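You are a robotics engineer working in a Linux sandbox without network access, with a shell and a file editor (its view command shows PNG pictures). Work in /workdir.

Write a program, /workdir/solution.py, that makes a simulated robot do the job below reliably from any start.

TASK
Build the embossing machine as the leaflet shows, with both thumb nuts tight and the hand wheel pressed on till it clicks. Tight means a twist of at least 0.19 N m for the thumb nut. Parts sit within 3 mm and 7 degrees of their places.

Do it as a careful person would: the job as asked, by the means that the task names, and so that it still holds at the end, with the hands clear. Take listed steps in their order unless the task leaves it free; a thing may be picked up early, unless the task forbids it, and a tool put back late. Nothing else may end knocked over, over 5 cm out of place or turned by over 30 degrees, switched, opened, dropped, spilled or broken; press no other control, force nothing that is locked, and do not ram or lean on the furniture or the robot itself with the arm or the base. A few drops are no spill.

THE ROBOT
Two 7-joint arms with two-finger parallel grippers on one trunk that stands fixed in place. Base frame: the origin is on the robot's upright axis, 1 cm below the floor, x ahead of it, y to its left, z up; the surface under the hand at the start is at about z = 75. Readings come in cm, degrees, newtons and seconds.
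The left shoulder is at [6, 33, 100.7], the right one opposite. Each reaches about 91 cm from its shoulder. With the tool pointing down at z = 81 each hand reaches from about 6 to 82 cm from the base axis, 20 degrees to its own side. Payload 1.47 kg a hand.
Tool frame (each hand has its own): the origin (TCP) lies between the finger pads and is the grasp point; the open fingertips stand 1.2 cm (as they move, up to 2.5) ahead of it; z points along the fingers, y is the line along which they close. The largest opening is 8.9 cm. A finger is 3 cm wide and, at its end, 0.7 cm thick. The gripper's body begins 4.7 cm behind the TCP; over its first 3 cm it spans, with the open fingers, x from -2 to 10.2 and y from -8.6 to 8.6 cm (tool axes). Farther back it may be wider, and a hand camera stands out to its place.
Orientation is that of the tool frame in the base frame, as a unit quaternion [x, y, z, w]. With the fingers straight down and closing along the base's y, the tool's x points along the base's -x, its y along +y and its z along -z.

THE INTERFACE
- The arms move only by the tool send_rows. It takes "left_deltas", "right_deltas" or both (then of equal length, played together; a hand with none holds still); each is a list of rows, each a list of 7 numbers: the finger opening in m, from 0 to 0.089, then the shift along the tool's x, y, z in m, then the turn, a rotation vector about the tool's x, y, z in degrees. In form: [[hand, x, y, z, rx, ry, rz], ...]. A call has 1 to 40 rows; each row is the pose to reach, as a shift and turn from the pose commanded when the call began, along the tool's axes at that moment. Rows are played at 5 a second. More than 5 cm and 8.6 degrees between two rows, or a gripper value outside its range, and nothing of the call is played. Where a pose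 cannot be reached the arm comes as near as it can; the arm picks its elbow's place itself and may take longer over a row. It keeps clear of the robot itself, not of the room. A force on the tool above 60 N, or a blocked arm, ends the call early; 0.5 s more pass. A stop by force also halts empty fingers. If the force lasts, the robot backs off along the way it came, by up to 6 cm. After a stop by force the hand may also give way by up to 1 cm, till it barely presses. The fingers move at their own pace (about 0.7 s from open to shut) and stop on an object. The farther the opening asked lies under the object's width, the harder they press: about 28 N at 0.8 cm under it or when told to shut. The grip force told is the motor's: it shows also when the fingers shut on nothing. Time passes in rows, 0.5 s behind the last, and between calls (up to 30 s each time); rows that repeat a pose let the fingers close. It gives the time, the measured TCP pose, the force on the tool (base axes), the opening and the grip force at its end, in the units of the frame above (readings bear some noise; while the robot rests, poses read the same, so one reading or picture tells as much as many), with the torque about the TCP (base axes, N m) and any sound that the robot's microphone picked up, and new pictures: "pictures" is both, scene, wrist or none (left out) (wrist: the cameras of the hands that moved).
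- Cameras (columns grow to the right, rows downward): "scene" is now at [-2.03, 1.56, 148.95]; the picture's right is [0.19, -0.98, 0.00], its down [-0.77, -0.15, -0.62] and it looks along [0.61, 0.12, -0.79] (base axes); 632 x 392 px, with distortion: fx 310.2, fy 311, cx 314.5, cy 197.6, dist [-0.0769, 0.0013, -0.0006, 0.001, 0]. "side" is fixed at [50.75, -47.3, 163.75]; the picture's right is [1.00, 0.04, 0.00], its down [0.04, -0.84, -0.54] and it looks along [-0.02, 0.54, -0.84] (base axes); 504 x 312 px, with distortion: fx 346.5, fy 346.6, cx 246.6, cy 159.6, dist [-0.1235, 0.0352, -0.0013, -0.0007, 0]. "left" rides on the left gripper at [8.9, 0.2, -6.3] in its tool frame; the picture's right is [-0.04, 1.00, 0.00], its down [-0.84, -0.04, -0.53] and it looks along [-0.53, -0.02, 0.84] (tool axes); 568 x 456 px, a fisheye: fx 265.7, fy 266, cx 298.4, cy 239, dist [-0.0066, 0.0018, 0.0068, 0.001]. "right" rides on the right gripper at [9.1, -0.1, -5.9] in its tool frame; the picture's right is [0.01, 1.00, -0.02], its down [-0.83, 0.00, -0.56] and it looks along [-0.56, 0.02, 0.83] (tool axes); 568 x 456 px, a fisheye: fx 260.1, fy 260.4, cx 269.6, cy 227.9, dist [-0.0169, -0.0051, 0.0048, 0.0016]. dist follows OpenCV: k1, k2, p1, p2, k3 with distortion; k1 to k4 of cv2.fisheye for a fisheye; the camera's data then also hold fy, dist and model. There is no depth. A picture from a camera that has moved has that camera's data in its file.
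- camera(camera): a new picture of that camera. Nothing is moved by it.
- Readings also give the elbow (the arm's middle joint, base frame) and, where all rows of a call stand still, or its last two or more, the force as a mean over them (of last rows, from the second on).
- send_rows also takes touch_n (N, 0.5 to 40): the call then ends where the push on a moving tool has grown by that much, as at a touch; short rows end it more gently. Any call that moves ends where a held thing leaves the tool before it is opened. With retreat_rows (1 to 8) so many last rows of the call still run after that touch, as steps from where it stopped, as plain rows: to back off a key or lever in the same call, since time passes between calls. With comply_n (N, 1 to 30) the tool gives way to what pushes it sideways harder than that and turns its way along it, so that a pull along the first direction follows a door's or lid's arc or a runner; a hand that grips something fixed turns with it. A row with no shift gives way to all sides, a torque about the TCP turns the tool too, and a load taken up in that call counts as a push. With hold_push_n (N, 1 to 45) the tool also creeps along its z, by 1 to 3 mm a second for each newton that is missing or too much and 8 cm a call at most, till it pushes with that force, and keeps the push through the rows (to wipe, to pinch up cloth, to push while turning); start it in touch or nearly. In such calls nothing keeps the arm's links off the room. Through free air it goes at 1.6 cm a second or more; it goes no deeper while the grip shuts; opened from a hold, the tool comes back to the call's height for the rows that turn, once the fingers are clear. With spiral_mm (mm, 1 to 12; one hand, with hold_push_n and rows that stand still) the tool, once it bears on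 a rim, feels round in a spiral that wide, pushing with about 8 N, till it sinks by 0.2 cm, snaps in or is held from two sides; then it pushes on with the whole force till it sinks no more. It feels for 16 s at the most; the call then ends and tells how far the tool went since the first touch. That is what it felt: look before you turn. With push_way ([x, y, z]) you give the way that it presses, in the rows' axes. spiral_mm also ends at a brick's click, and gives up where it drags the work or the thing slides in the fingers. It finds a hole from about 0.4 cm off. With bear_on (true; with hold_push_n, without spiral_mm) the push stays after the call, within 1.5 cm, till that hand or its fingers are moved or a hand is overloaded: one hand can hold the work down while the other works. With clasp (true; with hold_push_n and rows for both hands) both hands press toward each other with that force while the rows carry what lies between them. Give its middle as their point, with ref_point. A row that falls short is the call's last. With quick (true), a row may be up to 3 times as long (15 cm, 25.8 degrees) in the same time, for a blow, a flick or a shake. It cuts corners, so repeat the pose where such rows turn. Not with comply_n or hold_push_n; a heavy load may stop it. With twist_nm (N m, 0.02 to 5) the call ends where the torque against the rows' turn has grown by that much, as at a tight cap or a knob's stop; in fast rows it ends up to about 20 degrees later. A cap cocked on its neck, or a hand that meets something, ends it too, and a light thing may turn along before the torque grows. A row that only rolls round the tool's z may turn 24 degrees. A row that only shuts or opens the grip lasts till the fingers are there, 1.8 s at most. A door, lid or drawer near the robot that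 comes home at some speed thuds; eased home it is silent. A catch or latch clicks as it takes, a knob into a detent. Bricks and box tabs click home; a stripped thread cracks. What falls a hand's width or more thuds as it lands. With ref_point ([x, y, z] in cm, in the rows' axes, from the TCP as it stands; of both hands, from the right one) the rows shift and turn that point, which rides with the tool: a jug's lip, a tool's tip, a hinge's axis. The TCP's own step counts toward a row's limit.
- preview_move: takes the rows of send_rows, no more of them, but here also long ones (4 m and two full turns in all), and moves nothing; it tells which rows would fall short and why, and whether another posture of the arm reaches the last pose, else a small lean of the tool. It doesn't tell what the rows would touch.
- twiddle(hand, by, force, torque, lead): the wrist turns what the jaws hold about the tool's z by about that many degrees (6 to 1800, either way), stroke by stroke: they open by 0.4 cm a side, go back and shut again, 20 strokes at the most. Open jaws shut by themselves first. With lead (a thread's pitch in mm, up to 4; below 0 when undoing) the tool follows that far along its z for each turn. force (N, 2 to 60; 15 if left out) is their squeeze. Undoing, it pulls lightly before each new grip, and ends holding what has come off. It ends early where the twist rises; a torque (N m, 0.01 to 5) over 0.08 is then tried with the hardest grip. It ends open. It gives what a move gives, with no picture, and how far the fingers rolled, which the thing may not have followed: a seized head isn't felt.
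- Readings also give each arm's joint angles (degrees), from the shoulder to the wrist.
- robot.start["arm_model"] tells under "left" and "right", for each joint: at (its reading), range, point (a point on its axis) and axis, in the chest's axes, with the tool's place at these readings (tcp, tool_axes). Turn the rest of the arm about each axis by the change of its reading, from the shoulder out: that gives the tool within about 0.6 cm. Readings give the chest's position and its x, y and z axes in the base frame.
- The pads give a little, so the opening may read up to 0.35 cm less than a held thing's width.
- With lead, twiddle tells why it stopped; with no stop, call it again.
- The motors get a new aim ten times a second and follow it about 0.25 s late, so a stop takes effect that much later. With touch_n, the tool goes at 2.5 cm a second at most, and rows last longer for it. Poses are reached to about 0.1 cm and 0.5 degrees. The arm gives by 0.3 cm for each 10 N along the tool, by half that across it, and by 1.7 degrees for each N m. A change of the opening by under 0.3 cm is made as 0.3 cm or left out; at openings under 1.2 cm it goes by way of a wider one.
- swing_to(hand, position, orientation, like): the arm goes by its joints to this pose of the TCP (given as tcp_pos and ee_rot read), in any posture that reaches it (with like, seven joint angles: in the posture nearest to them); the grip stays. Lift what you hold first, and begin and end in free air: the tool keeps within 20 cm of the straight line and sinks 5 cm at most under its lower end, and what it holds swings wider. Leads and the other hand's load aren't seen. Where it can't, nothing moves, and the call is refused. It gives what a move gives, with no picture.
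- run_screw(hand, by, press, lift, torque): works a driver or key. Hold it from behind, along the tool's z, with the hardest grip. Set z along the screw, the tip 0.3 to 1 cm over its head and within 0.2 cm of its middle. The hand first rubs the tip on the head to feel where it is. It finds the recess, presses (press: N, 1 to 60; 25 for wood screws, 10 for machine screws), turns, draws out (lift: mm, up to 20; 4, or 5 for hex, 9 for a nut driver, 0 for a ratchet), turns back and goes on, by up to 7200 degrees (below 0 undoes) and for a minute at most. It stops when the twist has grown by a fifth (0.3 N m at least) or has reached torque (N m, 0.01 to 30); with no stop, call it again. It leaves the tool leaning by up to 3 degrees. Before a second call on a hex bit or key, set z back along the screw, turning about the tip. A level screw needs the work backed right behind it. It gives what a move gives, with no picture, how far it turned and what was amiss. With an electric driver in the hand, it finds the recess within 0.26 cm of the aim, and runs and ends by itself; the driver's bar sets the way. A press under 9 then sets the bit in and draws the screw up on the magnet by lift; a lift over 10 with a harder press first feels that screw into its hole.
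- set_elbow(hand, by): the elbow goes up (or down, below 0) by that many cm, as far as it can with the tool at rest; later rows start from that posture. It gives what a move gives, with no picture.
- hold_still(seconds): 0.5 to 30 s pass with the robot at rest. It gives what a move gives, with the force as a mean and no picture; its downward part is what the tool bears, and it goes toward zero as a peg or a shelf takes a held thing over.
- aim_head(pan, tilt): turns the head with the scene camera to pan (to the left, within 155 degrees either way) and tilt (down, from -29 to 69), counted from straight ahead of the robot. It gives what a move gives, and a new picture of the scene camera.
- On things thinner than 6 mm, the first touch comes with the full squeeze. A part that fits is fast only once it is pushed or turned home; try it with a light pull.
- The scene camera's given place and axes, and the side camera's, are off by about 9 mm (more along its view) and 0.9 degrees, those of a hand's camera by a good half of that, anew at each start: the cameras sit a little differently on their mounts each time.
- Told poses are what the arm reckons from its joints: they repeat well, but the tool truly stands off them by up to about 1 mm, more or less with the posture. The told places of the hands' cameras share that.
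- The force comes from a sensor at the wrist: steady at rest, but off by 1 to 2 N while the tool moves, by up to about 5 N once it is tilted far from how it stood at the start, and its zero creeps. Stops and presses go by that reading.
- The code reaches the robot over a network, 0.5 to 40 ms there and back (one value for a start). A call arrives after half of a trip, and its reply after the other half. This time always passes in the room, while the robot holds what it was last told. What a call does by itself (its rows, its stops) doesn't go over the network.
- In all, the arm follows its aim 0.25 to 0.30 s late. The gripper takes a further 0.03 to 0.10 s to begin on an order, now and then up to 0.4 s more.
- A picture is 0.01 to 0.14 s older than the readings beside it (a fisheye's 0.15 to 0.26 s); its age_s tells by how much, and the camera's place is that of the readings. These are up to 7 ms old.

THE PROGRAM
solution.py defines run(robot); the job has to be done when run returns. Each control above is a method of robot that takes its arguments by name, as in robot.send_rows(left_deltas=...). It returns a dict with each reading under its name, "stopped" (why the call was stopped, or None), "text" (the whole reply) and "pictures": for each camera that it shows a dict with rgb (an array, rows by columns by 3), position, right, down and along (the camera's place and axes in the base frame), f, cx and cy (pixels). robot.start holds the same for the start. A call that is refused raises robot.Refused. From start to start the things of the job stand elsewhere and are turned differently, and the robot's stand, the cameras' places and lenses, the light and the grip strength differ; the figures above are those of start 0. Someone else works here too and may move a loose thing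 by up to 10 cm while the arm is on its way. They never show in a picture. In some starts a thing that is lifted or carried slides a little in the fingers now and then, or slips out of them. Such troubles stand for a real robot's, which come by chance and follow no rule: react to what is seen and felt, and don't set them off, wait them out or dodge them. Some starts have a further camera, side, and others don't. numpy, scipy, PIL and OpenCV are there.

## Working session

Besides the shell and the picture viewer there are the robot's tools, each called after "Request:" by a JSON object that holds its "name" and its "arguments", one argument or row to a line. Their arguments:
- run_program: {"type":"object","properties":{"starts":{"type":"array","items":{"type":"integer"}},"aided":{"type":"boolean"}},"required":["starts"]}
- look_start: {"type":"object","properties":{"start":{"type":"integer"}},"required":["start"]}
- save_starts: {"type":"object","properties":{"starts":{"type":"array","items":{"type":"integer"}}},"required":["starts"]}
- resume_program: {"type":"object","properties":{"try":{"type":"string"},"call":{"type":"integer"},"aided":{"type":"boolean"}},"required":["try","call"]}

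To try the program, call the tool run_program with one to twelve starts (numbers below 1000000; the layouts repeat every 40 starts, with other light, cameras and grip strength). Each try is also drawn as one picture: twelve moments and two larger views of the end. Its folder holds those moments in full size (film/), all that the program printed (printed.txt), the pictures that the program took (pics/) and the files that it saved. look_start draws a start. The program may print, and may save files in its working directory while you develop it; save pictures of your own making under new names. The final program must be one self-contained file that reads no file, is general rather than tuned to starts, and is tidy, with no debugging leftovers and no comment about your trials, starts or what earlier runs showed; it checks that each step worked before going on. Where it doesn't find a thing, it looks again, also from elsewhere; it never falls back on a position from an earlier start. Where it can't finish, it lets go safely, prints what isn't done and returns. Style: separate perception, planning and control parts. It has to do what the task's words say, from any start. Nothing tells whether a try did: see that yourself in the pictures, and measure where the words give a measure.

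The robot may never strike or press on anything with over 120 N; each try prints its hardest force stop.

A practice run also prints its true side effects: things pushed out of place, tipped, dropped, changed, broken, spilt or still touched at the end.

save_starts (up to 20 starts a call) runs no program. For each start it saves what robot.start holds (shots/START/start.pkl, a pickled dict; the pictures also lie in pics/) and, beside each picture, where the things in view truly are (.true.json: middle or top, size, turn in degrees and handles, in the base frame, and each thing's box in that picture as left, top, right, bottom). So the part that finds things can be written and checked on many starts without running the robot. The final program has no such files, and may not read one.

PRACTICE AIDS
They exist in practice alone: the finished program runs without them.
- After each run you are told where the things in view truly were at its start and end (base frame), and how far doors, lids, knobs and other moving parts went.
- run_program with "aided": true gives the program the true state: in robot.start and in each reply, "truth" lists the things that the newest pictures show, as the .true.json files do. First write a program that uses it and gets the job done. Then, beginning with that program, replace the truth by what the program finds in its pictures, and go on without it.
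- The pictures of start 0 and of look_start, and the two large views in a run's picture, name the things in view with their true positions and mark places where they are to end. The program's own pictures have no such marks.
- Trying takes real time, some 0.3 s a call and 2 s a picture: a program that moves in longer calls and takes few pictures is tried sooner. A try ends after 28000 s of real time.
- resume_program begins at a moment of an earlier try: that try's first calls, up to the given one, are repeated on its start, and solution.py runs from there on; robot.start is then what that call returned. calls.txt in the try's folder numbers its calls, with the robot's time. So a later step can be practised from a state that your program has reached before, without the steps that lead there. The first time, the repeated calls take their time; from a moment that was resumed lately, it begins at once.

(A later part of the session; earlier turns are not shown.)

```bash
cd /workdir && cat src/c_vision.py
```

```text
# =====================================================================================================
# Perception: pictures, and the matching of shapes against them
# =====================================================================================================

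class View:
    """One picture, with its lens and its camera's place."""

    def __init__(self, picture, tool=None, opening=None, mount_error=None):
        self.rgb = np.asarray(picture["rgb"], np.float32)
        self.focal = np.array([picture["f"], picture.get("fy", picture["f"])])
        self.centre = np.array([picture["cx"], picture["cy"]])
        self.fisheye = picture.get("model") == "fisheye"
        self.lens = np.asarray(picture.get("dist", np.zeros(5)), float)
        self.told = shift(*picture["position"])
        axes = np.array([picture["right"], picture["down"], picture["along"]], float).T
        self.told[:3, :3] = Rotation.from_matrix(axes).as_matrix()
        self.tool = tool
        self.riders = [] if tool is None else [Body("hand", tool, shape=hand_shape(round(opening, 1), False))]
        self.pads = None if tool is None else Body("pads", tool, shape=pads_shape(round(opening, 2)))
        self.correct(np.eye(4) if mount_error is None else mount_error)
        self.smooth = cv2.GaussianBlur(self.rgb, (0, 0), 0.6)
        self.usable = self._usable_pixels()
        self._edge_maps = {}

    def correct(self, mount_error):
        self.mount_error, self.pose = mount_error, self.told @ mount_error
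        self.eye = self.pose[:3, 3]

    def _usable_pixels(self):
        """All but the margin, and the black corners of a fisheye's picture."""
        usable = np.zeros(self.rgb.shape[:2], bool)
        usable[4:-4, 4:-4] = True
        if self.fisheye:
            rows, columns = np.indices(usable.shape)
            radius = np.hypot(columns - self.centre[0], rows - self.centre[1])
            usable &= radius < np.percentile(radius[self.smooth.max(2) > 30], 99.8) - 6
        return usable

    def _bend(self, angle):
        k1, k2, k3, k4 = self.lens[:4].tolist()
        square = angle * angle
        return angle * (1 + square * (k1 + square * (k2 + square * (k3 + square * k4))))

    def pixels_of_local(self, local):
        if self.fisheye:
            aside = np.hypot(local[..., 0], local[..., 1]) + 1e-12
            flat = local[..., :2] * (self._bend(np.arctan2(aside, local[..., 2])) / aside)[..., None]
        else:
            x, y = np.moveaxis(local[..., :2] / np.maximum(local[..., 2:], 1e-3), -1, 0)
            k1, k2, p1, p2, k3 = self.lens
            r2 = np.minimum(x * x + y * y, 3.0)
            radial = 1 + r2 * (k1 + r2 * (k2 + r2 * k3))
            flat = np.stack([x * radial + 2 * p1 * x * y + p2 * (r2 + 2 * x * x),
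                             y * radial + 2 * p2 * x * y + p1 * (r2 + 2 * y * y)], -1)
        return flat * self.focal + self.centre

    def pixels(self, points):
        return self.pixels_of_local((points - self.eye) @ self.pose[:3, :3])

    def rays(self, pixels):
        flat = (np.asarray(pixels, float) - self.centre) / self.focal
        if self.fisheye:
            bent = norm(flat, axis=-1, keepdims=True) + 1e-12
            angle = bent
            for _ in range(8):
                angle = angle + bent - self._bend(angle)
            local = np.concatenate([flat * np.sin(angle) / bent, np.cos(angle)], -1)
        else:
            flat = cv2.undistortPoints(flat.reshape(-1, 1, 2), np.eye(3), self.lens).reshape(flat.shape)
            local = unit(np.concatenate([flat, np.ones_like(flat[..., :1])], -1))
        return local @ self.pose[:3, :3].T

    def cells(self, pixels):
        """Row and column indices of pixel places, held within the picture."""
        rows, columns = self.usable.shape
        return (np.clip(pixels[..., 1] + 0.5, 0, rows - 1).astype(int),
                np.clip(pixels[..., 0] + 0.5, 0, columns - 1).astype(int))

    def colours(self, pixels):
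        grid = pixels.astype(np.float32).reshape(len(pixels), -1, 2)
        return cv2.remap(self.smooth, grid, None, cv2.INTER_CUBIC).reshape(pixels.shape[:-1] + (3,))

    def tint(self, pixels, colour):
        """How strongly the pixels have that colour, on a logarithmic scale."""
        red, green, blue = np.log(self.smooth[self.cells(pixels)] + 10).T
        return {"purple": 3 * (0.65 * blue + 0.35 * red - green), "brass": (red + green) / 2 - blue,
                "white": np.minimum(2.5 * blue - 1.5 * red, 4 * green - 3 * blue), "dark": -np.maximum(green, blue)}[colour]

    def screens(self, others=(), but=None):
        """The others, with the hand that carries the camera, and its load."""
        return list(others) + [rider for rider in self.riders if rider.kind != but]

    def shows(self, points, screens=()):
        """Whether points lie in the picture, and behind none of the screens."""
        seen = self.usable[self.cells(self.pixels(points))]
        for screen in screens:
            toward = unit(points - self.eye)
            passing = norm(np.cross(toward, screen.middle - self.eye), axis=1) < screen.radius
            index = np.flatnonzero(seen & passing)
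            if len(index):
                seen[index] = ~screen.blocks(points[index] - 0.15 * toward[index], self.eye)
        return seen

    def outline(self, body, screens=()):
        """Indices, pixels and pixel normals of the body's edge points that this view shows."""
        placement = body.placement
        index = body.shape.edges_seen(carry(inv(placement), self.eye))
        screens = screens if body.kind == "pads" else self.screens(screens, body.kind)
        index = index[self.shows(carry(placement, body.shape.points[index]), screens)]
        pixels = self.pixels(carry(placement, body.shape.points[index]))
        ahead = self.pixels(carry(placement, body.shape.points[index] + 0.01 * body.shape.tangents[index]))
        return index, pixels, unit(ahead - pixels)[:, ::-1] * (1, -1)

    def edge_maps(self, spread):
        """Edge strength, up to 100, for eight directions, spread over so many pixels; a crossing edge counts against."""
        if spread not in self._edge_maps:
            soft = cv2.GaussianBlur(self.rgb, (0, 0), 1.0)
            dx, dy = (cv2.Sobel(soft, cv2.CV_32F, a, 1 - a, scale=0.125) for a in (1, 0))
            double = np.stack([(dx * dx - dy * dy).sum(2), 2 * (dx * dy).sum(2)], -1)
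            energy = norm(double, axis=2)
            floor = (1.2 + 0.025 * soft.mean(2)) ** 2 + 0.7 * cv2.GaussianBlur(energy, (0, 0), 1.5)
            double *= (self.usable / (energy + floor))[..., None]
            maps = []
            for angle in np.arange(8) * np.pi / 4:
                strength = np.clip(1.5 * double @ np.float32([np.cos(angle), np.sin(angle)]), 0, 1) ** 2
                wide = cv2.dilate(cv2.blur(strength, (2, 2)), np.ones((2 * spread - 1,) * 2, np.uint8))
                maps.append(cv2.GaussianBlur(wide, (0, 0), 0.5 * spread))
            self._edge_maps[spread] = (100 * np.stack(maps) - 40 * np.roll(maps, 4, axis=0)).astype(np.int8)
        return self._edge_maps[spread]

    def nearest_edges(self, pixels, normals, reach):
        """For each pixel, how far along its normal a like-directed edge lies, and how clear that is (0 to 1)."""
        steps = np.arange(-reach - 1, reach + 1.01, 0.5)
        along = normals[:, ::-1] * (1, -1)
        patch = self.colours(pixels[:, None, None] + steps[:, None, None] * normals[:, None, None]
                             + np.array([-1.5, 0, 1.5])[:, None] * along[:, None, None])
        profile = patch.mean(2)
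        slope = norm(profile[:, 2:] - profile[:, :-2], axis=2)
        skew = norm(patch[:, 2:-2, 2] - patch[:, 2:-2, 0], axis=2) / 3
        before, peak, after = slope[:, :-2], slope[:, 1:-1], slope[:, 2:]
        floor = 1.5 + 0.02 * profile[:, 2:-2].mean(2)
        merit = np.sqrt(peak / floor) * np.exp(-0.9 * (steps[2:-2] / reach) ** 2)
        merit *= (peak >= before) & (peak > after) & (peak > floor) & (skew < 0.6 * peak)
        best = np.arange(len(pixels)), merit.argmax(1)
        fraction = 0.5 * (before - after)[best] / np.minimum((before - 2 * peak + after)[best], -1e-6)
        clearness = np.clip((peak / floor)[best] / 3, 0, 1) * (merit[best] > 0)
        return steps[2:-2][best[1]] + 0.5 * np.clip(fraction, -1, 1), clearness


def edge_equations(sightings, values, free, reach, screens):
    """For all edge points: how they move with the free parameters, how far off they lie, and how clear that is."""
    nudged = [sightings(values + 1e-3 * np.eye(len(values))[k]) for k in free]
    slopes, misses, weights = [np.zeros((0, len(free)))], [[]], [[]]
    for n, (view, body) in enumerate(sightings(values)):
        index, pixels, normals = view.outline(body, screens)
        if len(index):
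            miss, clearness = view.nearest_edges(pixels, normals, reach)
            moved = np.array([carry(other[n][1].placement, other[n][1].shape.points[index]) for other in nudged])
            slopes.append(((view.pixels(moved) - pixels) * normals).sum(2).T / 1e-3)
            misses.append(miss)
            weights.append(clearness)
    return np.vstack(slopes), np.concatenate(misses), np.concatenate(weights)


def fit_edges(sightings, spreads, reaches, screens=(), first_guess=0.0):
    """Finds the parameters under which modelled edges lie best on the edges in the pictures.

    sightings(parameters) lists (view, body). The parameters are expected within their spreads of zero.
    Returns them, with the share of the edge points that found their edge.
    """
    spreads = np.asarray(spreads, float)
    free = np.flatnonzero(spreads)
    values, support = np.zeros(len(spreads)) + first_guess, 0.0
    for reach in reaches:
        slopes, misses, weights = edge_equations(sightings, values, free, reach, screens)
        stiffness, change = 2 / spreads[free] ** 2, np.zeros(len(free))
        for tolerance in np.maximum(0.6, reach * np.array([0.6, 0.4, 0.3, 0.2, 0.2])):
            trust = weights / (1 + ((misses - slopes @ change) / tolerance) ** 2) ** 2
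            change = np.linalg.solve(slopes.T * trust @ slopes + np.diag(stiffness),
                                     slopes.T * trust @ misses - stiffness * values[free])
        values[free] += change
        support = weights[abs(misses - slopes @ change) < 1.0].sum() / max(len(misses), 20)
    return values, support


def refine(body, views, spreads, reaches=(5, 3, 2, 2), screens=(), axes=np.eye(3)):
    """The body moved onto its edges in the views, and the share of its edges found.

    The spreads tell how far it may shift along the axes and turn about them, round its middle.
    """
    pivot = shift(*body.middle)
    pivot[:3, :3] = axes
    local = inv(pivot) @ body.pose

    def moved(step):
        return body.at(pivot @ from_step(step) @ local)

    step, support = fit_edges(lambda step: list(itertools.product(views, [moved(step)])), spreads, reaches, screens)
    return moved(step), support


def contrast(body, views, screens=()):
    """How clearly, up to 1, the body's colour ends at its outline."""
    if body.kind not in COLOURS:
        return 1.0
    steps = []
    for view in views:
        _, pixels, normals = view.outline(body, screens)
        if len(pixels):
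            sides = [pixels + 2.2 * normals, pixels - 2.2 * normals]
            hits = [body.blocks(view.eye + 300 * view.rays(side), view.eye).astype(int) for side in sides]
            step = (hits[0] - hits[1]) * np.subtract(*(view.tint(side, COLOURS[body.kind]) for side in sides))
            steps += np.clip(step[hits[0] != hits[1]] / 0.25, -1, 1).tolist()
    return max(sum(steps), 0.0) / max(len(steps), 15)


def mark_shown(view, points, screens=()):
    """How clearly, up to 1, the view shows the first eight points darker than the others."""
    if not view.shows(points, view.screens(screens)).all():
        return np.nan
    tint = view.tint(view.pixels(points), "dark")
    return np.clip((tint[:8].mean() - np.sort(tint[8:])[-2]) / 0.2, 0, 1)


def nut_faces_shown(nut, views, screens):
    """For each view of a nut's face, how clearly it shows the hole: in the dark top, or in the brass collar below."""
    rim = carry(nut.placement, lathe("z", ((0.95, 1.1),), sides=8))
    for view in views:
        facing = unit(view.eye - nut.middle) @ nut.pose[:3, 2]
        if abs(facing) > 0.4:
            points = carry(nut.placement, NUT_TOP_MARK if facing > 0 else NUT_COLLAR_MARK)
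            brass = np.subtract(*(np.median(view.tint(view.pixels(ring), "brass")) for ring in (points[8:], rim))) > 0.45
            yield mark_shown(view, points, screens) * (brass == (facing < 0))


def likeness(body, views, screens):
    """How clearly, up to 1, the body shows its colour, a nut its hole, and a roller its dark gear."""
    marks = list(nut_faces_shown(body, views, screens)) if body.kind == "nut" else []
    if body.kind.endswith("roller"):
        marks = [mark_shown(view, carry(body.placement, GEAR_MARK)) for view in views]
    if marks:
        return np.mean([mark for mark in marks if mark >= 0] or [0.0])
    return np.sqrt(contrast(body, views, screens))


def match_scores(sightings, shifts, pitch, screens=()):
    """How well the edges of bodies match their views, for shifts that lie a pitch apart in the bodies' axes."""
    scores, count = np.zeros(len(shifts)), 0
    for view, body in sightings:
        index, _, normals = view.outline(body, screens)
        if len(index) < 8:
            continue
        keep = np.unique(np.linspace(0, len(index) - 1, 70).astype(int))
        spread = int(np.clip(round(0.6 * pitch * view.focal[0] / norm(body.middle - view.eye)), 1, 6))
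        directions = np.round(np.arctan2(normals[keep, 1], normals[keep, 0]) * 8 / np.pi).astype(int) % 8
        seen_from = inv(view.pose) @ body.pose
        local = carry(seen_from, body.scale * body.shape.points[index[keep]]).astype(np.float32)
        cells = view.cells(view.pixels_of_local(local + (shifts @ seen_from[:3, :3].T).astype(np.float32)[:, None]))
        scores += view.edge_maps(spread)[(directions, *cells)].sum(1) / 100
        count += len(keep)
    return scores / max(count, 30)


def sweep(bodies, views, shifts, pitch, screens=()):
    """Each of the bodies at the shift where it matches best, with its score, the best first."""
    found = []
    for body in bodies:
        scores = match_scores([(view, body) for view in views], shifts @ body.pose[:3, :3], pitch, screens)
        found.append((body.at(shift(*shifts[scores.argmax()]) @ body.pose), scores.max()))
    return ranked(found)


def ranked(fits):
    return sorted(fits, key=lambda fit: -fit[1])


def best_few(fits, count=3):
    return [body for body, _ in ranked(fits)[:count]]


def grid(extent, pitch, heights=(0.0,)):
    line = pitch * np.arange(-round(extent / pitch), round(extent / pitch) + 1)
    return box(line, line, heights)
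```

```bash
cd /workdir && cat src/d_finding.py
```

```text
MOUNT_SPREADS = [0.4, 0.4, 0.8, 0.25, 0.25, 0.25]
SHAKE_SPREADS = [0.02, 0.02, 0.02, 0.05, 0.05, 0.05]
LEVEL = [2, 2, 0, 0, 0, 10]
FREE = [1, 1, 1, 8, 8, 8]
FRAME_CLEAR, FRAME_SEEN, PART_SEEN, BOARD_SEEN, LOAD_SEEN = 0.55, 0.36, 0.33, 0.22, 0.2


def mount_from_pads(views):
    """A first estimate of how far a hand's camera sits off its told place, from where it shows the finger pads."""
    shifts = grid(1.5, 0.125, np.arange(-2.2, 2.3, 0.2))
    scores = match_scores([(view, view.pads) for view in views],
                          shifts @ (inv(views[0].tool) @ views[0].pose)[:3, :3].T, 0.18)
    return views[0].mount_error @ shift(*-shifts[(scores - 0.02 * norm(shifts, axis=1)).argmax()])


def calibrate(frame, views_by_hand):
    """Fits the frame, its scale and the mounts of the hands' cameras together, and corrects the views."""
    listed = [(hand, view) for hand, views in enumerate(views_by_hand) for view in views]

    def split(values):
        steps = [from_step(step) for step in values[1:].reshape(-1, 6)]
        return Body("frame", frame.pose @ steps[0], frame.scale + values[0]), steps[1:], steps[-len(listed):]

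    def sightings(values):
        body, mounts, shakes = split(values)
        pairs = []
        for (hand, view), shake in zip(listed, shakes):
            lens, told = view.pose @ inv(mounts[hand]), inv(view.told)
            pairs += [(view, body.at(lens @ shake @ told @ body.pose)), (view, view.pads.at(lens @ told @ view.tool))]
        return pairs

    spreads = [0.1, 2, 2, 2, 0, 0, 9] + MOUNT_SPREADS * len(views_by_hand) + SHAKE_SPREADS * len(listed)
    guess = np.concatenate([np.zeros(7), *(to_step(views[0].mount_error) for views in views_by_hand), np.zeros(6 * len(listed))])
    values, support = fit_edges(sightings, spreads, (12, 9, 6, 4, 3, 2, 2), first_guess=guess)
    frame, mounts, _ = split(values)
    for hand, view in listed:
        view.correct(mounts[hand])
    return frame, support


def colour_spots(views, colour, size, centre, extent, count, screens=()):
    """The places on the level of the centre where a patch of that colour and size stands out most."""
    places = centre + grid(extent, size / 5)
    side = round(np.sqrt(len(places)))
    total, seen_by = np.zeros((side, side)), np.zeros((side, side))
    for view in views:
        shown = view.shows(places, view.screens(screens)).reshape(side, side).astype(float)
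        tint = view.tint(view.pixels(places), colour).reshape(side, side)
        tint = shown * (tint - (np.median(tint[shown > 0]) if shown.any() else 0))
        inner, outer = (ndimage.gaussian_filter(tint, sigma) / (ndimage.gaussian_filter(shown, sigma) + 1e-3)
                        for sigma in (1.3, 4.0))
        total += shown * (inner - 0.6 * outer)
        seen_by += shown
    value = total / (seen_by + 0.3)
    peaks = np.flatnonzero((value == ndimage.maximum_filter(value, 7)) & (value > 0.05))
    return places[peaks[np.argsort(-value.ravel()[peaks])[:count]]]


def spun(kind, place, scale, yaws, rest=np.eye(4)):
    return [Body(kind, shift(*place) @ turn("z", yaw) @ rest, scale) for yaw in yaws]


def merit_of(body, support, views, screens):
    """How surely, up to 1, the views show the body there: by its edges, its colour, and how much of it is in sight."""
    shares = sorted(len(view.outline(body, screens)[0]) / max(len(body.shape.edges_seen(carry(inv(body.placement), view.eye))), 1)
                    for view in views)
    in_sight = min(1.0, np.mean(shares[-2:]) / 0.75)
    return support * in_sight * likeness(body, views, screens)


def best_fit(bodies, views, spreads, reaches=(5, 3, 2, 2), screens=()):
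    """The best of some guesses after each was moved onto its edges, and how well it matches (up to 1)."""
    fits = [refine(body, views, spreads, reaches, screens) for body in bodies]
    return max(((body, merit_of(body, support, views, screens)) for body, support in fits),
               key=lambda fit: fit[1], default=(None, 0.0))


def find_frame_roughly(view, level):
    """The frame as the scene camera shows it, and how well it matches."""
    guesses = []
    for spot in colour_spots([view], "purple", 14, np.array([65, 0, level + DECK]), 45, 3):
        guesses += best_few(sweep(spun("frame", spot - (0, 0, DECK), 1.0, range(-180, 0, 10)), [view], grid(5, 0.5), 0.7))
    return best_fit(guesses, [view], LEVEL)


def align_scene(view, frame):
    """Shifts the scene camera so that it shows the frame where the hands' cameras found it."""
    shown = best_fit(best_few(sweep([frame], [view], grid(4, 0.4), 0.5)), [view], [2, 2, 0, 0, 0, 1])[0]
    view.correct(inv(view.told) @ shift(*(frame.middle - shown.middle)) @ view.pose)


def find_boards(view, frame):
    """The two dark boards on which the kit is laid out, and how well the poorer one matches."""
    fits = {"roller board": [], "fittings board": []}
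    for spot in colour_spots([view], "dark", 16, frame.pose[:3, 3], 42, 6):
        for kind, found in fits.items():
            guesses = sweep(spun(kind, spot, frame.scale, range(-180, 0, 6)), [view], grid(7, 0.5), 0.7, [frame])
            found.append(best_fit(best_few(guesses), [view], LEVEL, screens=[frame]))
    pairs = [(a, b) for a, b in itertools.product(*fits.values()) if gap(a[0].pose, b[0].pose)[0] > 17]
    a, b = max(pairs, key=lambda pair: pair[0][1] + pair[1][1], default=[(None, 0.0)] * 2)
    return [a[0], b[0]], min(a[1], b[1])


def find_leaflet(views, frame):
    """The leaflet, which stands behind the kit, and how well it matches."""
    guesses = spun("leaflet", frame.pose[:3, 3] + (30, 0, 0), 1.0, range(-135, -44, 3))
    return best_fit(best_few(sweep(guesses, views, grid(24, 0.8), 1.4), 6), views, LEVEL, (9, 5, 3, 2), [frame])


def find_table_edge(view, things):
    """A point on the table's front edge, and the direction into the table."""
    corners = np.vstack([carry(thing.placement, thing.shape.solids[0]) for thing in things])
    middle, best = np.r_[corners[:, :2].mean(0), corners[:, 2].min()], (0, None, None)
    for yaw in range(-16, 17):
        inward, along = turn("z", yaw)[:3, :2].T
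        depths = ((corners - middle) @ inward).min() + np.arange(1.0, -13, -0.25)
        points = middle + depths[:, None, None] * inward + np.arange(-40, 40, 2.0)[:, None] * along
        colours = np.log(np.maximum(view.colours(view.pixels(points)), 0) + 10)
        steps = np.percentile(norm(colours[4:] - colours[:-4], axis=2), 35, axis=1)
        first = np.argmax(steps > 0.5 * steps.max())
        first += steps[first:first + 5].argmax()
        if steps[first] > best[0]:
            best = steps[first], middle + depths[first + 2] * inward, inward
    return best[1:]


def refit_board(board, views, screens):
    """A board fitted anew from close by, and how well it matches."""
    guesses = spun(board.kind, board.pose[:3, 3], board.scale, heading(board.pose) + np.arange(0, 360, 90))
    guesses = best_few(sweep(guesses, views, grid(3, 0.3), 0.5, screens), 4)
    return best_fit(guesses, views, LEVEL, (8, 5, 3, 2), screens)


# How parts are looked for: the size and height of the patch of colour that they show (none, where their colour
# tells too little), how far they may lie from its middle, the pitch of the search, the step and the period of
# their yaw when upright, and the heights over the ground at which rails, cradles or a peg may carry them.
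SEARCHES = {
    "platform": ((5.5, 3.7), 3.0, 0.35, 9, 180, (0,)),
    "bridge": ((7.0, 1.3), 5.4, 0.45, 6, 180, (0.1, 0.8, 1.5)),
    "wheel": ((4.0, 3.9), 2.1, 0.3, 12, 360, (0, 0.65)),
    "block": ((1.7, 1.1), 0.9, 0.15, 18, 360, (0,)),
    "nut": (None, 2.4, 0.2, 15, 15, (0,)),
    "short roller": (None, 3.0, 0.5, 8, 360, (0, 0.6)),
}


def search_kind(kind):
    """Both rollers are looked for by what they have in common."""
    return "short roller" if kind == "long roller" else kind


def settle(guesses, views, world):
    """The best fit of a resting part. It is taken to lie askew only where that matches clearly better."""
    levelled, reaches, screens = guesses, (6, 4, 3, 2, 2), world.things()
    if guesses[0].kind.endswith("roller"):
        levelled = guesses = guesses[:3] + [guess.at(guess.pose @ turn("z", 180)) for guess in guesses[:2]]
    if guesses[0].radius < 3:
        reaches, lying = (3, 2, 2), [laid_flat(guess, world.ground(guess.middle[None])[0]) for guess in guesses]
        levelled = [flat if np.less(gap(flat.pose, guess.pose), (0.35, 8)).all() else guess for flat, guess in zip(lying, guesses)]
    level, askew = best_fit(levelled, views, LEVEL, reaches, screens), best_fit(guesses, views, FREE, reaches, screens)
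    if guesses[0].kind == "bridge":
        # The plate looks the same upside down; it can lie so only where the handle has room under it.
        overturned = askew[0].at(askew[0].pose @ shift(z=BRIDGE_PLATE * world.scale) @ turn("x", 180))
        overturned, merit = best_fit([overturned], views, FREE, reaches, screens)
        if merit > askew[1] + 0.1 and (overturned.probes[:, 2] - world.ground(overturned.probes)).min() > -0.45:
            askew = overturned, merit
    return askew if askew[1] > level[1] + (0.03 if levelled == guesses else 0.12) else level


def overlap(a, b):
    """Whether two bodies claim the same room."""
    return a.kind == b.kind and norm(a.middle - b.middle) < 0.5 * a.radius or (b.distance(a.probes) < -0.1).mean() > 0.15


def is_post(body, world):
    """Whether what looks like a block is the brass post that carries the hand wheel."""
    point = np.array([[*body.middle[:2], world.table + 3.0]])
    return body.kind == "block" and world.boards[1].distance(point)[0] < 1.0


def find_parts(kind, rests, count, views, centre, extent, world):
    """The best matches of a part round a place on the table, apart from the others, with their merits."""
    patch, stray, pitch, step, period, heights = SEARCHES[kind]
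    part, others, centre = Body(kind, np.eye(4), world.scale), world.things(), np.r_[centre[:2], world.table]
    if patch:
        above = (0, 0, BOARD + patch[1])
        spots = colour_spots(views, COLOURS[kind], patch[0], centre + above, extent, 2 * count + 3, others) - above
    else:
        spots = centre + grid(max(extent - stray, 0), 2 * stray)
    candidates = []
    for tipped, rest in enumerate(rests):
        matches = []
        for spot in spots:
            shifts = grid(stray, pitch, part.scale * np.array((0,) if tipped else heights))
            shifts[:, 2] += world.ground(spot + shifts) - world.table
            yaws = range(0, period if abs(rest[2, 2]) > 0.99 else 360, step)
            fits = sweep([part.at(set_on(part, spot, turn("z", yaw) @ rest)) for yaw in yaws], views, shifts, 1.3 * pitch,
                         others if stray < 1 else ())
            matches.append((best_few(fits), fits[0][1]))
        for guesses in best_few(matches, 2 * count + 3):
            body, merit = settle(guesses, views, world)
            candidates.append((body, 0.85 * merit if tipped else merit))
    found = []
    for body, merit in ranked(candidates):
        rivals = [world.frame, world.leaflet] + world.fitted + world.loose + [other for other, _ in found]
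        if world.inside_edge(body.middle) > -2.5 and not is_post(body, world) and not any(overlap(body, other) for other in rivals):
            found.append((body, merit))
    return found[:count]


def reconcile(part, views, screens):
    """A small part where the last view shows it, turned as all show it, although they disagree a little on its place."""
    def sightings(values):
        pose = shift(*part.middle) @ from_step(values) @ shift(*-part.middle) @ part.pose
        return [(view, part.at(shift(*offset) @ pose)) for view, offset in zip(views, values[6:].reshape(-1, 3))]

    return sightings(fit_edges(sightings, [2, 2, 0.1, 0, 0, 10] + [0.06] * 3 * len(views), (4, 3, 2, 2), screens)[0])[-1][1]


def refit_part(part, views, world):
    """A part that was seen before, fitted anew near its place, and how well it matches. A nut's turn does not show."""
    pitch, yaws = (0.15, range(-18, 19, 9)) if part.radius < 3 else (0.25, (-5, 0, 5))
    turned = [part.at(shift(*part.middle) @ turn("z", yaw) @ shift(*-part.middle) @ part.pose) for yaw in yaws]
    seen, merit = settle([part] + best_few(sweep(turned, views, grid(5 * pitch, pitch), 1.3 * pitch, world.things())), views, world)
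    if part.radius < 3:
        seen = reconcile(seen, views, world.things())
    if part.kind == "nut":
        seen = seen.at(seen.pose @ turn("z", -heading(inv(part.pose) @ seen.pose)))
    return seen, merit


def review_part(part, views, world):
    """A part fitted anew from close by. A small one may prove to lie otherwise than it seemed from afar."""
    fits = [refit_part(part, views, world)]
    if part.radius < 3 and fits[0][1] < 0.55:
        fits += [refit_part(other, views, world) for other, _ in find_parts(part.kind, RESTS[part.kind], 1, views, part.middle, 1.5, world)]
    return ranked(fits)[0]


def refit_frame(world, views, pose):
    """The frame fitted anew near a pose, and the share of its edges found."""
    frame, spreads = world.frame.at(pose), [1, 1, 0.02, 0, 0, 5]
    screens = [part.at(pose @ part.pose) for part in world.built.values()] + world.loose
    turned = [frame.at(pose @ turn("z", yaw)) for yaw in np.linspace(-6, 6, 9)]
    fits = [refine(guess, views, spreads, (4, 3, 2, 2), screens)
            for guess in [frame] + best_few(sweep(turned, views, grid(0.9, 0.1), 0.13, screens), 2)]
    fits.append(refine(frame, views, spreads, (8, 5, 3, 2, 2), screens))
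    return max(fits, key=lambda fit: fit[1] - 0.1 * gap(fit[0].pose, pose)[0])


def find_moved_frame(world, views):
    """The frame wherever it has been pushed, and the share of its edges found."""
    machine = world.machine
    guesses = [machine.at(machine.pose @ turn("z", yaw)) for yaw in range(-60, 61, 4)]
    poses = [refine(guess, views, LEVEL, (14, 10, 7, 5, 3))[0].pose for guess in best_few(sweep(guesses, views, grid(12, 0.4), 0.5), 6)]
    return ranked(refit_frame(world, views, pose) for pose in poses + [machine.pose])[0]


def refit_load(load, views, screens):
    """A held part, in the tool's axes, as the views show it, and the share of its edges found.

    It is taken to have slid along the pads, or swivelled between them, only where that matches clearly better.
    A small part that has slid far counts as not seen, since one camera can't tell its distance.
    """
    def slid(pose, step):
        return shift(z=1.5) @ from_step(step) @ shift(z=-1.5) @ pose

    def edges_shown(held):
        return len(views[0].outline(held.at(tool @ held.pose), screens)[0])

    def fit(guess, slide, swivel, reaches, doubt):
        step, support = fit_edges(lambda step: [(view, load.at(view.tool @ slid(guess, step))) for view in views],
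                                  [slide, 0.02, slide, 0.1, swivel, 0.1], reaches, screens)
        seen = load.at(slid(guess, step))
        support *= min(1.0, edges_shown(seen) / max(edges_shown(load), 1))
        unsure = small and norm(seen.middle - load.middle) < 0.2 and gap(seen.pose, load.pose)[1] < 5.5
        return (load if unsure else seen, support), support - doubt

    small, tool = load.radius < 3, views[0].tool
    fits = [fit(load.pose, 0.02, 0.1, (3, 2, 2), 0.0), fit(load.pose, 0.12, 0.1, (9, 6, 4, 2, 2), 0.05 if small else 0.015),
            fit(load.pose, 0.2, 6, (12, 9, 6, 4, 3, 2, 2), 0.15 if small else 0.045)]
    if ranked(fits)[0][1] < (0.25 if small else 0.6):
        swivelled = [load.at(tool @ slid(load.pose, (0, 0, 0, 0, angle, 0))) for angle in range(-70, 71, 5)]
        shifts = grid(1.5, 0.1)[:, [0, 2, 1]] @ tool[:3, :3].T
        fits += [fit(inv(tool) @ guess.pose, 0.1, 4, (4, 3, 2, 2), 0.15) for guess in best_few(sweep(swivelled, views, shifts, 0.13, screens))]
    seen, support = best_few(fits)[0]
    return (load, 0.0) if small and norm(seen.middle - load.middle) > 0.35 else (seen, support)


def find_seated(part, way_in, views, screens):
    """A part as the views show it in its seat or short of it, and how surely (up to 1) it is there."""
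    short = best_few(sweep([part], views, np.linspace(0, 1, 15)[:, None] * way_in, 0.2, screens))[0]
    fits = []
    for guess, doubt in ((part, 0.0), (short, 0.1)):
        seen, support = refine(guess, views, [0.2, 0.2, 0.2, 3, 3, 5], screens=screens)
        merit = support * (1.0 if part.kind == "wheel" else np.sqrt(contrast(seen, views, screens)))
        fits.append(((seen, merit), merit - doubt))
    return best_few(fits)[0]


def shaft_end_merit(roller, views, screens):
    """How clearly a roller shows the longer shaft that takes the hand wheel."""
    return refine(Body("shaft end", roller.pose, roller.scale), views, [0.01, 0.01, 0, 0, 0, 0], (2,), screens)[1]


class World:
    """What is known of the table and of the things on it."""

    def __init__(self, frame, leaflet):
        self.frame, self.leaflet = frame, leaflet
        self.table = frame.pose[2, 3]
        self.boards, self.edge = [], None
        self.loose, self.built, self.failed_grips = [], {}, []

    @property
    def scale(self):
        return self.frame.scale

    @property
    def fitted(self):
        return [part.at(self.frame.pose @ part.pose) for part in self.built.values()]

    @property
    def machine(self):
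        """The frame and the parts in it as one body."""
        solids = [carry(part.placement, solid) / self.scale for part in self.built.values() for solid in part.shape.solids]
        return Body("machine", self.frame.pose, self.scale, Shape(self.frame.shape.solids + solids, 0.4))

    def things(self, but=None):
        return [thing for thing in [self.frame, self.leaflet] + self.fitted + self.boards + self.loose if thing is not but]

    def keep_loose(self, kinds):
        """Forgets the loose parts that can't be real: those of other kinds, and those in the place of a fitted one."""
        self.loose = [part for part in self.loose
                      if part.kind in kinds and not any(overlap(part, other) for other in self.fitted if other.kind == part.kind)]

    def ground(self, places):
        """The height of the table, board, deck or bridge under each place."""
        slabs = [(board, BOARD) for board in self.boards] + [(self.frame, DECK)]
        slabs += [(part, BRIDGE_PLATE) for part in self.fitted if part.kind == "bridge"]
        heights = np.full(len(places), self.table)
        for slab, thickness in slabs:
            top = slab.pose[2, 3] + self.scale * thickness
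            heights[slab.distance(places * (1, 1, 0) + (0, 0, top - 0.2)) < 0] = top
        return heights

    def inside_edge(self, points):
        """How far points lie behind the table's front edge."""
        return (points - self.edge[0]) @ self.edge[1]
```

```bash
cd /workdir && cat src/a_geometry.py src/b_shapes.py
```

```text
"""Builds the embossing machine from its kit, in the order of the leaflet.

Lengths are in cm, angles in degrees, poses are 4 x 4 matrices in the base frame.
The machine's own axes: x along the rollers from the gears to the hand wheel, y along the feed, z up.
"""
import copy
import itertools
from collections import namedtuple
from functools import lru_cache

import cv2
import numpy as np
from scipy import ndimage
from scipy.spatial import ConvexHull, KDTree
from scipy.spatial.transform import Rotation

# =====================================================================================================
# Geometry: poses, solids and the shapes of the kit
# =====================================================================================================

inv = np.linalg.inv
norm = np.linalg.norm


def shift(x=0.0, y=0.0, z=0.0):
    pose = np.eye(4)
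    pose[:3, 3] = x, y, z
    return pose


def turn(axis, degrees):
    i, j = {"x": (1, 2), "y": (2, 0), "z": (0, 1)}[axis]
    c, s = np.cos(np.radians(degrees)), np.sin(np.radians(degrees))
    pose = np.eye(4)
    pose[i, i], pose[i, j], pose[j, i], pose[j, j] = c, -s, s, c
    return pose


def from_step(step):
    """The pose of a shift and a rotation vector."""
    pose = shift(*step[:3])
    pose[:3, :3] = cv2.Rodrigues(np.radians(np.asarray(step[3:6], float)))[0]
    return pose


def to_step(pose):
    return np.r_[pose[:3, 3], Rotation.from_matrix(pose[:3, :3]).as_rotvec(degrees=True)]


def gap(a, b):
    """Distance and angle between two poses."""
    step = to_step(inv(a) @ b)
    return norm(step[:3]), norm(step[3:])


def between(a, b, share):
    return a @ from_step(share * to_step(inv(a) @ b))


def carry(pose, points):
    return np.asarray(points, float) @ pose[:3, :3].T + pose[:3, 3]


def heading(pose):
    return np.degrees(np.arctan2(pose[1, 0], pose[0, 0]))


def tilt(pose):
    """The angle of the pose's z from the vertical, up or down."""
    return np.degrees(np.arccos(min(abs(pose[2, 2]), 1.0)))


def wrap(degrees, period=360.0):
    return (degrees + period / 2) % period - period / 2


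def unit(vectors):
    return vectors / (norm(vectors, axis=-1, keepdims=True) + 1e-12)


def box(xs, ys, zs):
    return np.array(list(itertools.product(xs, ys, zs)), float)


def lathe(axis, profile, centre=(0.0, 0.0), sides=24):
    """Corners of a convex solid of revolution; the profile lists (place along the axis, radius)."""
    angles = 2 * np.pi * np.arange(sides) / sides
    rings = np.array([(h, centre[0] + r * np.cos(a), centre[1] + r * np.sin(a)) for h, r in profile for a in angles])
    return rings if axis == "x" else rings[:, [1, 2, 0]]


class Shape:
    """A union of convex solids, with points along its edges for matching against pictures."""

    def __init__(self, solids, spacing, holes=()):
        self.solids, self.holes = solids, holes
        self.corners = np.vstack(solids)
        self.low, self.high = self.corners.min(0), self.corners.max(0)
        self.middle, self.radius = (self.low + self.high) / 2, norm(self.high - self.low) / 2
        hulls = [ConvexHull(corners) for corners in solids]
        faces = [np.unique(hull.equations.round(6), axis=0) for hull in hulls]
        self.faces = np.vstack(faces).astype(np.float32)
        self.first_face = np.cumsum([0] + [len(f) for f in faces[:-1]])
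        edges = np.vstack([self._edge_points(hull, spacing) for hull in hulls])
        edges = np.vstack([edges[self._is_crease(edges)]] + [self._rim_points(*hole) for hole in holes])
        self.points, self.tangents, self.side_a, self.side_b = edges.transpose(1, 0, 2)
        self.sharp = (self.side_a * self.side_b).sum(1) < np.cos(np.radians(40))
        self.watched = np.ones(len(self.points), bool)
        surface = np.vstack([self.corners, self.points])
        self.probes = surface[np.unique(np.floor(surface / 0.45), axis=0, return_index=True)[1]]

    @staticmethod
    def _edge_points(hull, spacing):
        rows = []
        for face, (corners, neighbours) in enumerate(zip(hull.simplices, hull.neighbors)):
            for k, other in enumerate(neighbours):
                side_a, side_b = hull.equations[face, :3], hull.equations[other, :3]
                if other > face and side_a @ side_b < 0.9999:
                    a, b = hull.points[np.delete(corners, k)]
                    count = max(1, round(norm(b - a) / spacing))
                    rows += [(a + (b - a) * (i + 0.5) / count, unit(b - a), side_a, side_b) for i in range(count)]
        return np.array(rows)

    def _is_crease(self, edges):
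        """False for edges that are buried, or that are only the seam of two solids in a flat face."""
        points, tangents, side = edges[:, 0], edges[:, 1], edges[:, 2]
        across = np.cross(tangents, side)
        filled = sum(self.distance(points + 0.02 * (np.cos(a) * side + np.sin(a) * across)) < 1e-4
                     for a in np.radians([-95, -85, 0, 85, 95, 180]))
        return (filled < 3) | (filled == 4) | (filled == 5)

    @staticmethod
    def _rim_points(centre, radius, facing=1.0):
        up = np.array([0.0, 0.0, facing])
        spokes = [np.array([np.cos(a), np.sin(a), 0.0]) for a in np.arange(16) * np.pi / 8]
        return np.array([(centre + radius * spoke, np.cross(up, spoke), up, up - spoke) for spoke in spokes]) \
            / np.array([1, 1, 1, np.sqrt(2)])[:, None]

    def distance(self, points):
        """How far points lie outside the shape at least; below zero inside."""
        heights = points.astype(np.float32) @ self.faces[:, :3].T + self.faces[:, 3]
        return np.maximum.reduceat(heights, self.first_face, axis=1).min(1)

    def blocks(self, points, eye):
        """Whether the shape lies between each point and the eye."""
        near = points.astype(np.float32) @ self.faces[:, :3].T + self.faces[:, 3]
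        far = self.faces[:, :3] @ eye.astype(np.float32) + self.faces[:, 3]
        with np.errstate(divide="ignore", invalid="ignore"):
            crossing = near / (near - far)
        enter = np.maximum.reduceat(np.where(near > 0, np.where(far > 0, 2, crossing), 0), self.first_face, axis=1)
        leave = np.minimum.reduceat(np.where((near <= 0) & (far > 0), crossing, 1), self.first_face, axis=1)
        return (enter < leave).any(1)

    def edges_seen(self, eye):
        """Indices of the edge points that show from the eye."""
        toward = eye - self.points
        front_a, front_b = (toward * self.side_a).sum(1) > 0, (toward * self.side_b).sum(1) > 0
        index = np.flatnonzero(self.watched & np.where(self.sharp, front_a | front_b, front_a ^ front_b))
        lifted = self.points[index] + 0.03 * unit(toward[index]) + 0.003 * (self.side_a + self.side_b)[index]
        return index[~self.blocks(lifted, eye)]


class Body:
    """A shape at a place in the room."""

    def __init__(self, kind, pose, scale=1.0, shape=None):
        self.kind, self.pose, self.scale = kind, pose, scale
        self.shape = shape or kit_shape(kind)

    def at(self, pose):
        return Body(self.kind, pose, self.scale, self.shape)

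    @property
    def placement(self):
        return self.pose @ np.diag([self.scale] * 3 + [1.0])

    @property
    def middle(self):
        return carry(self.placement, self.shape.middle)

    @property
    def radius(self):
        return self.scale * self.shape.radius

    @property
    def probes(self):
        return carry(self.placement, self.shape.probes)

    def distance(self, points):
        return self.scale * self.shape.distance(carry(inv(self.placement), points))

    def blocks(self, points, eye):
        back = inv(self.placement)
        return self.shape.blocks(carry(back, points), carry(back, eye))


def set_on(body, spot, axes):
    """The pose with these axes in which the body stands over the spot and touches its level."""
    turned = body.at(axes)
    return shift(*spot - np.r_[turned.middle[:2], carry(turned.placement, body.shape.corners)[:, 2].min()]) @ axes


# The kit's measures at scale 1. The scale itself is measured in the pictures.
DECK, UPRIGHT_IN, UPRIGHT_OUT, SLOT_FOOT, UPRIGHT_TOP, STUD_TOP = 1.62, 5.0, 5.8, 3.95, 10.0, 11.8
STUD, HANDLE = np.array([5.4, 1.7]), np.array([2.73, 0.62])
POCKET_Y = 5.4
NUT_FLAT = 45
BOARD = 0.6
JOURNAL, BLOCK_HEIGHT, BRIDGE_PLATE, NUT_HEIGHT, NUT_WIDTH = 1.0, 1.95, 0.55, 1.5, 2.5
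LONG_SHAFT_END, SHORT_SHAFT_END, HUB_END = 8.2, 6.75, -2.25
BLOCK_SEAT, FLANGE_FACE, GEAR_FACE = 5.125, -0.175, 6.62
ROLLER_BOARD_KINDS = ("long roller", "short roller", "bridge")
COLOURS = {"frame": "purple", "wheel": "purple", "block": "brass", "nut": "dark", "roller board": "dark",
           "fittings board": "dark", "bridge": "white", "platform": "white"}
# Marks of eight points that look dark, then eight that look lighter.
NUT_TOP_MARK = lathe("z", ((NUT_HEIGHT, 0.1), (NUT_HEIGHT, 0.65)), sides=8)
NUT_COLLAR_MARK = lathe("z", ((0, 0.1), (0, 0.52)), sides=8)
GEAR_MARK = lathe("x", ((-6.27, 1.1), (6.3, 0.25)), sides=8)
# The ways in which a part can lie on level ground, the upright one first.
RESTS = {"block": [np.eye(4), turn("y", -90), turn("y", 90), turn("y", 25.6) @ turn("x", 90)],
         "nut": [np.eye(4), turn("x", 90), turn("x", 180)],
         "platform": [np.eye(4), turn("x", 90), turn("y", 90), turn("x", 180)],
         "bridge": [np.eye(4), turn("x", 139)],
         "wheel": [np.eye(4), turn("y", -39), turn("y", -90), turn("y", 113)],
         **dict.fromkeys(("long roller", "short roller"), [np.eye(4)])}


def frame_solids():
    solids = [box((-7.15, 7.15), (-8.66, 8.66), (0.0, DECK))]
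    prong = ((0.55, SLOT_FOOT), (2.6, SLOT_FOOT), (2.6, UPRIGHT_TOP), (0.75, UPRIGHT_TOP), (0.55, UPRIGHT_TOP - 0.42))
    for a in (-1, 1):
        upright, rim = (a * UPRIGHT_IN, a * UPRIGHT_OUT), (DECK, DECK + 0.55)
        solids.append(box(upright, (-2.6, 2.6), (DECK, SLOT_FOOT)))
        solids.append(lathe("z", ((UPRIGHT_TOP, 0.3), (STUD_TOP - 0.2, 0.3), (STUD_TOP, 0.12)), a * STUD, 12))
        for b in (-1, 1):
            solids.append(np.array([(x, b * y, z) for x in upright for y, z in prong]))
            solids.append(box((b * 4.08, b * 4.38), a * POCKET_Y + np.array([-2.58, 2.58]), rim))
            solids.append(box((-4.38, 4.38), a * POCKET_Y + b * np.array([2.58, 2.88]), rim))
    return solids


def roller_solids(shaft_end):
    pieces = ((-4.39, 4.39, 1.3, 32), (-6.75, shaft_end, 0.5, 16), (-GEAR_FACE, -5.92, 1.5, 20), (6.04, 6.62, 0.7, 20))
    return [lathe("x", ((a, radius), (b, radius)), sides=sides) for a, b, radius, sides in pieces]


def wheel_solids():
    return [lathe("x", ((HUB_END, 1.0), (-0.5, 1.0))),
            lathe("x", ((-0.5, 2.4), (-0.3, 2.6), (0.5, 2.6), (0.7, 2.4)), sides=36),
            lathe("x", ((0.7, 0.47), (2.23, 0.47)), (0.0, -1.82), 12)]


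def roller_board_solids():
    cradles = [box((x - 0.4, x + 0.4), (y + side * 1.2, y + side * 1.8), (BOARD, 2.2))
               for x in (-3.4, 3.4) for y in (-7.55, -0.9) for side in (-1, 1)]
    rails = [box((x - 0.4, x + 0.4), (4.1, 9.1), (BOARD, 1.4)) for x in (-3.0, 3.0)]
    return [box((-9.0, 9.0), (-11.0, 11.0), (0.05, BOARD))] + cradles + rails


def fittings_board_solids():
    pegs = [lathe("z", ((BOARD, 0.24), (1.4, 0.24)), (x, -4.0), 12) for x in (2.5, 7.5)]
    return [box((-10.5, 10.5), (-11.0, 11.0), (0.05, BOARD)), box((-8.6, -7.85), (-4.5, -2.5), (BOARD, 5.2))] + pegs


@lru_cache(None)
def kit_shape(kind):
    if kind == "bridge":
        solids = [box((-6.6, 6.6), (-2.7, 2.7), (0, BRIDGE_PLATE)), box(*zip(-HANDLE, HANDLE), (BRIDGE_PLATE, 2.38))]
        return Shape(solids, 0.25, [(np.r_[a * STUD, BRIDGE_PLATE], 0.35) for a in (-1, 1)])
    if kind == "nut":
        collar, knob = lathe("z", ((0, 0.7), (0.4, 0.7))), lathe("z", ((0.4, 1.3), (NUT_HEIGHT, 1.3)))
        return Shape([collar, knob], 0.15, [(np.r_[0, 0, NUT_HEIGHT], 0.33), (np.zeros(3), 0.33, -1.0)])
    if kind == "shaft end":
        shape = Shape([lathe("x", ((SHORT_SHAFT_END, 0.5), (LONG_SHAFT_END, 0.5)), sides=16)], 0.1)
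        shape.sharp[:] = False
        shape.watched = shape.points[:, 0] > SHORT_SHAFT_END + 0.3
        return shape
    solids, spacing = {
        "frame": (frame_solids(), 0.3),
        "long roller": (roller_solids(LONG_SHAFT_END), 0.25),
        "short roller": (roller_solids(SHORT_SHAFT_END), 0.25),
        "block": ([box((-0.675, -0.18), (-0.89, 0.89), (0.05, 1.9)), box((-0.18, 0.675), (-0.48, 0.48), (0.05, 1.9))], 0.1),
        "platform": ([box((-3.99, 3.99), (-2.48, 2.48), (3.62, 3.97))]
                     + [box((a * 3.49, a * 3.99), (-2.48, 2.48), (0.05, 3.62)) for a in (-1, 1)], 0.25),
        "wheel": (wheel_solids(), 0.25),
        "roller board": (roller_board_solids(), 0.5),
        "fittings board": (fittings_board_solids(), 0.5),
        "leaflet": ([np.vstack([box((-21, 21), (-9.65, 4.2), (0,)), box((-21, 21), (3.6, 4.2), (26.4,))])], 1.0),
    }[kind]
    return Shape(solids, spacing)


def symmetries(kind, scale):
    """The turns after which a part looks the same."""
    if kind == "block":
        return [np.eye(4), shift(z=BLOCK_HEIGHT * scale) @ turn("x", 180)]
    if kind == "nut":
        return [turn("z", yaw) for yaw in range(0, 360, NUT_FLAT)]
    if kind.endswith("roller"):
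        return [turn("x", roll) for roll in range(-30, 31, 15)]
    return [turn("x", roll) for roll in range(0, 360, 30)] if kind == "wheel" else [np.eye(4), turn("z", 180)]


def laid_flat(part, level):
    """The part as it comes to lie on that level, on the face that is nearest to being down."""
    poses = [part.pose @ inv(same) for same in symmetries(part.kind, part.scale)]
    pose, up = max(((pose, pose[:3, :3] @ rest[2, :3]) for rest in RESTS[part.kind] for pose in poses), key=lambda way: round(way[1][2], 6))
    righting = unit(np.cross(up, (0, 0, 1))) * np.degrees(np.arccos(min(up[2], 1.0)))
    return part.at(set_on(part, np.r_[part.middle[:2], level], from_step(np.r_[0, 0, 0, righting]) @ pose))


def finger_tip(opening):
    """How far the fingertips stand ahead of the TCP; they swing on links 5.5 cm long."""
    return np.sqrt(5.5 ** 2 - (opening / 2 - 0.9) ** 2) - 3.0


@lru_cache(None)
def pads_shape(opening):
    """The outline of the fingers' ends."""
    tip, solids = finger_tip(opening), []
    for side in (-1, 1):
        inner, outer, rib = side * (opening / 2 + np.array([0.02, 0.7, 1.35]))
        solids.append(np.vstack([box((-1.45, 1.45), (inner,), (tip - 3.9, tip - 0.07)),
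                                 box((-1.62, 1.62), (outer,), (tip - 3.9, tip - 0.18))]))
        solids.append(box((-0.87, 0.87), ((inner + outer) / 2, rib), (tip - 3.9, tip - 1.15)))
    shape = Shape(solids, 0.12)
    shape.sharp[:] = False
    shape.watched = shape.points[:, 2] > tip - 3.2
    return shape


@lru_cache(None)
def hand_shape(opening, with_camera=True):
    """Fingers, links, housing, wrist, camera and bracket, in the tool's axes."""
    tip = finger_tip(opening)
    solids = [np.vstack([box((-2.2, 2.2), (-5.0, 5.0), (-4.7,)), box((-3.7, 3.7), (-4.4, 4.4), (-15.0,))]),
              lathe("z", ((-15.0, 4.5), (-30.0, 5.5)), sides=8)]
    if with_camera:
        solids.append(box((7.5, 11.0), (-1.7, 1.7), (-9.2, -4.5)))
        solids.append(np.vstack([box((8.6,), (-0.8, 0.8), (-9.2, -6.0)), box((2.0,), (-0.8, 0.8), (-12.9, -6.0))]))
    for side in (-1, 1):
        def outward(*offsets):
            return side * (opening / 2 + np.array(offsets))
        solids.append(box((-1.52, 1.52), outward(0.0, 0.75), (tip - 4.0, tip)))
        solids.append(box((-0.9, 0.9), outward(0.3, 1.38), (tip - 4.0, tip - 1.05)))
        solids.append(np.vstack([box((-1.55, 1.55), outward(0.45, 1.5), (tip - 3.8,)),
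                                 box((-1.55, 1.55), (side * 1.4, side * 2.6), (-7.3,))]))
        solids.append(np.vstack([box((-0.8, 0.8), outward(0.6, 1.4), (tip - 3.8,)),
                                 box((-0.8, 0.8), outward(1.0, 4.6), (tip - 6.4, tip - 7.6))]))
    return Shape(solids, 0.5)
```

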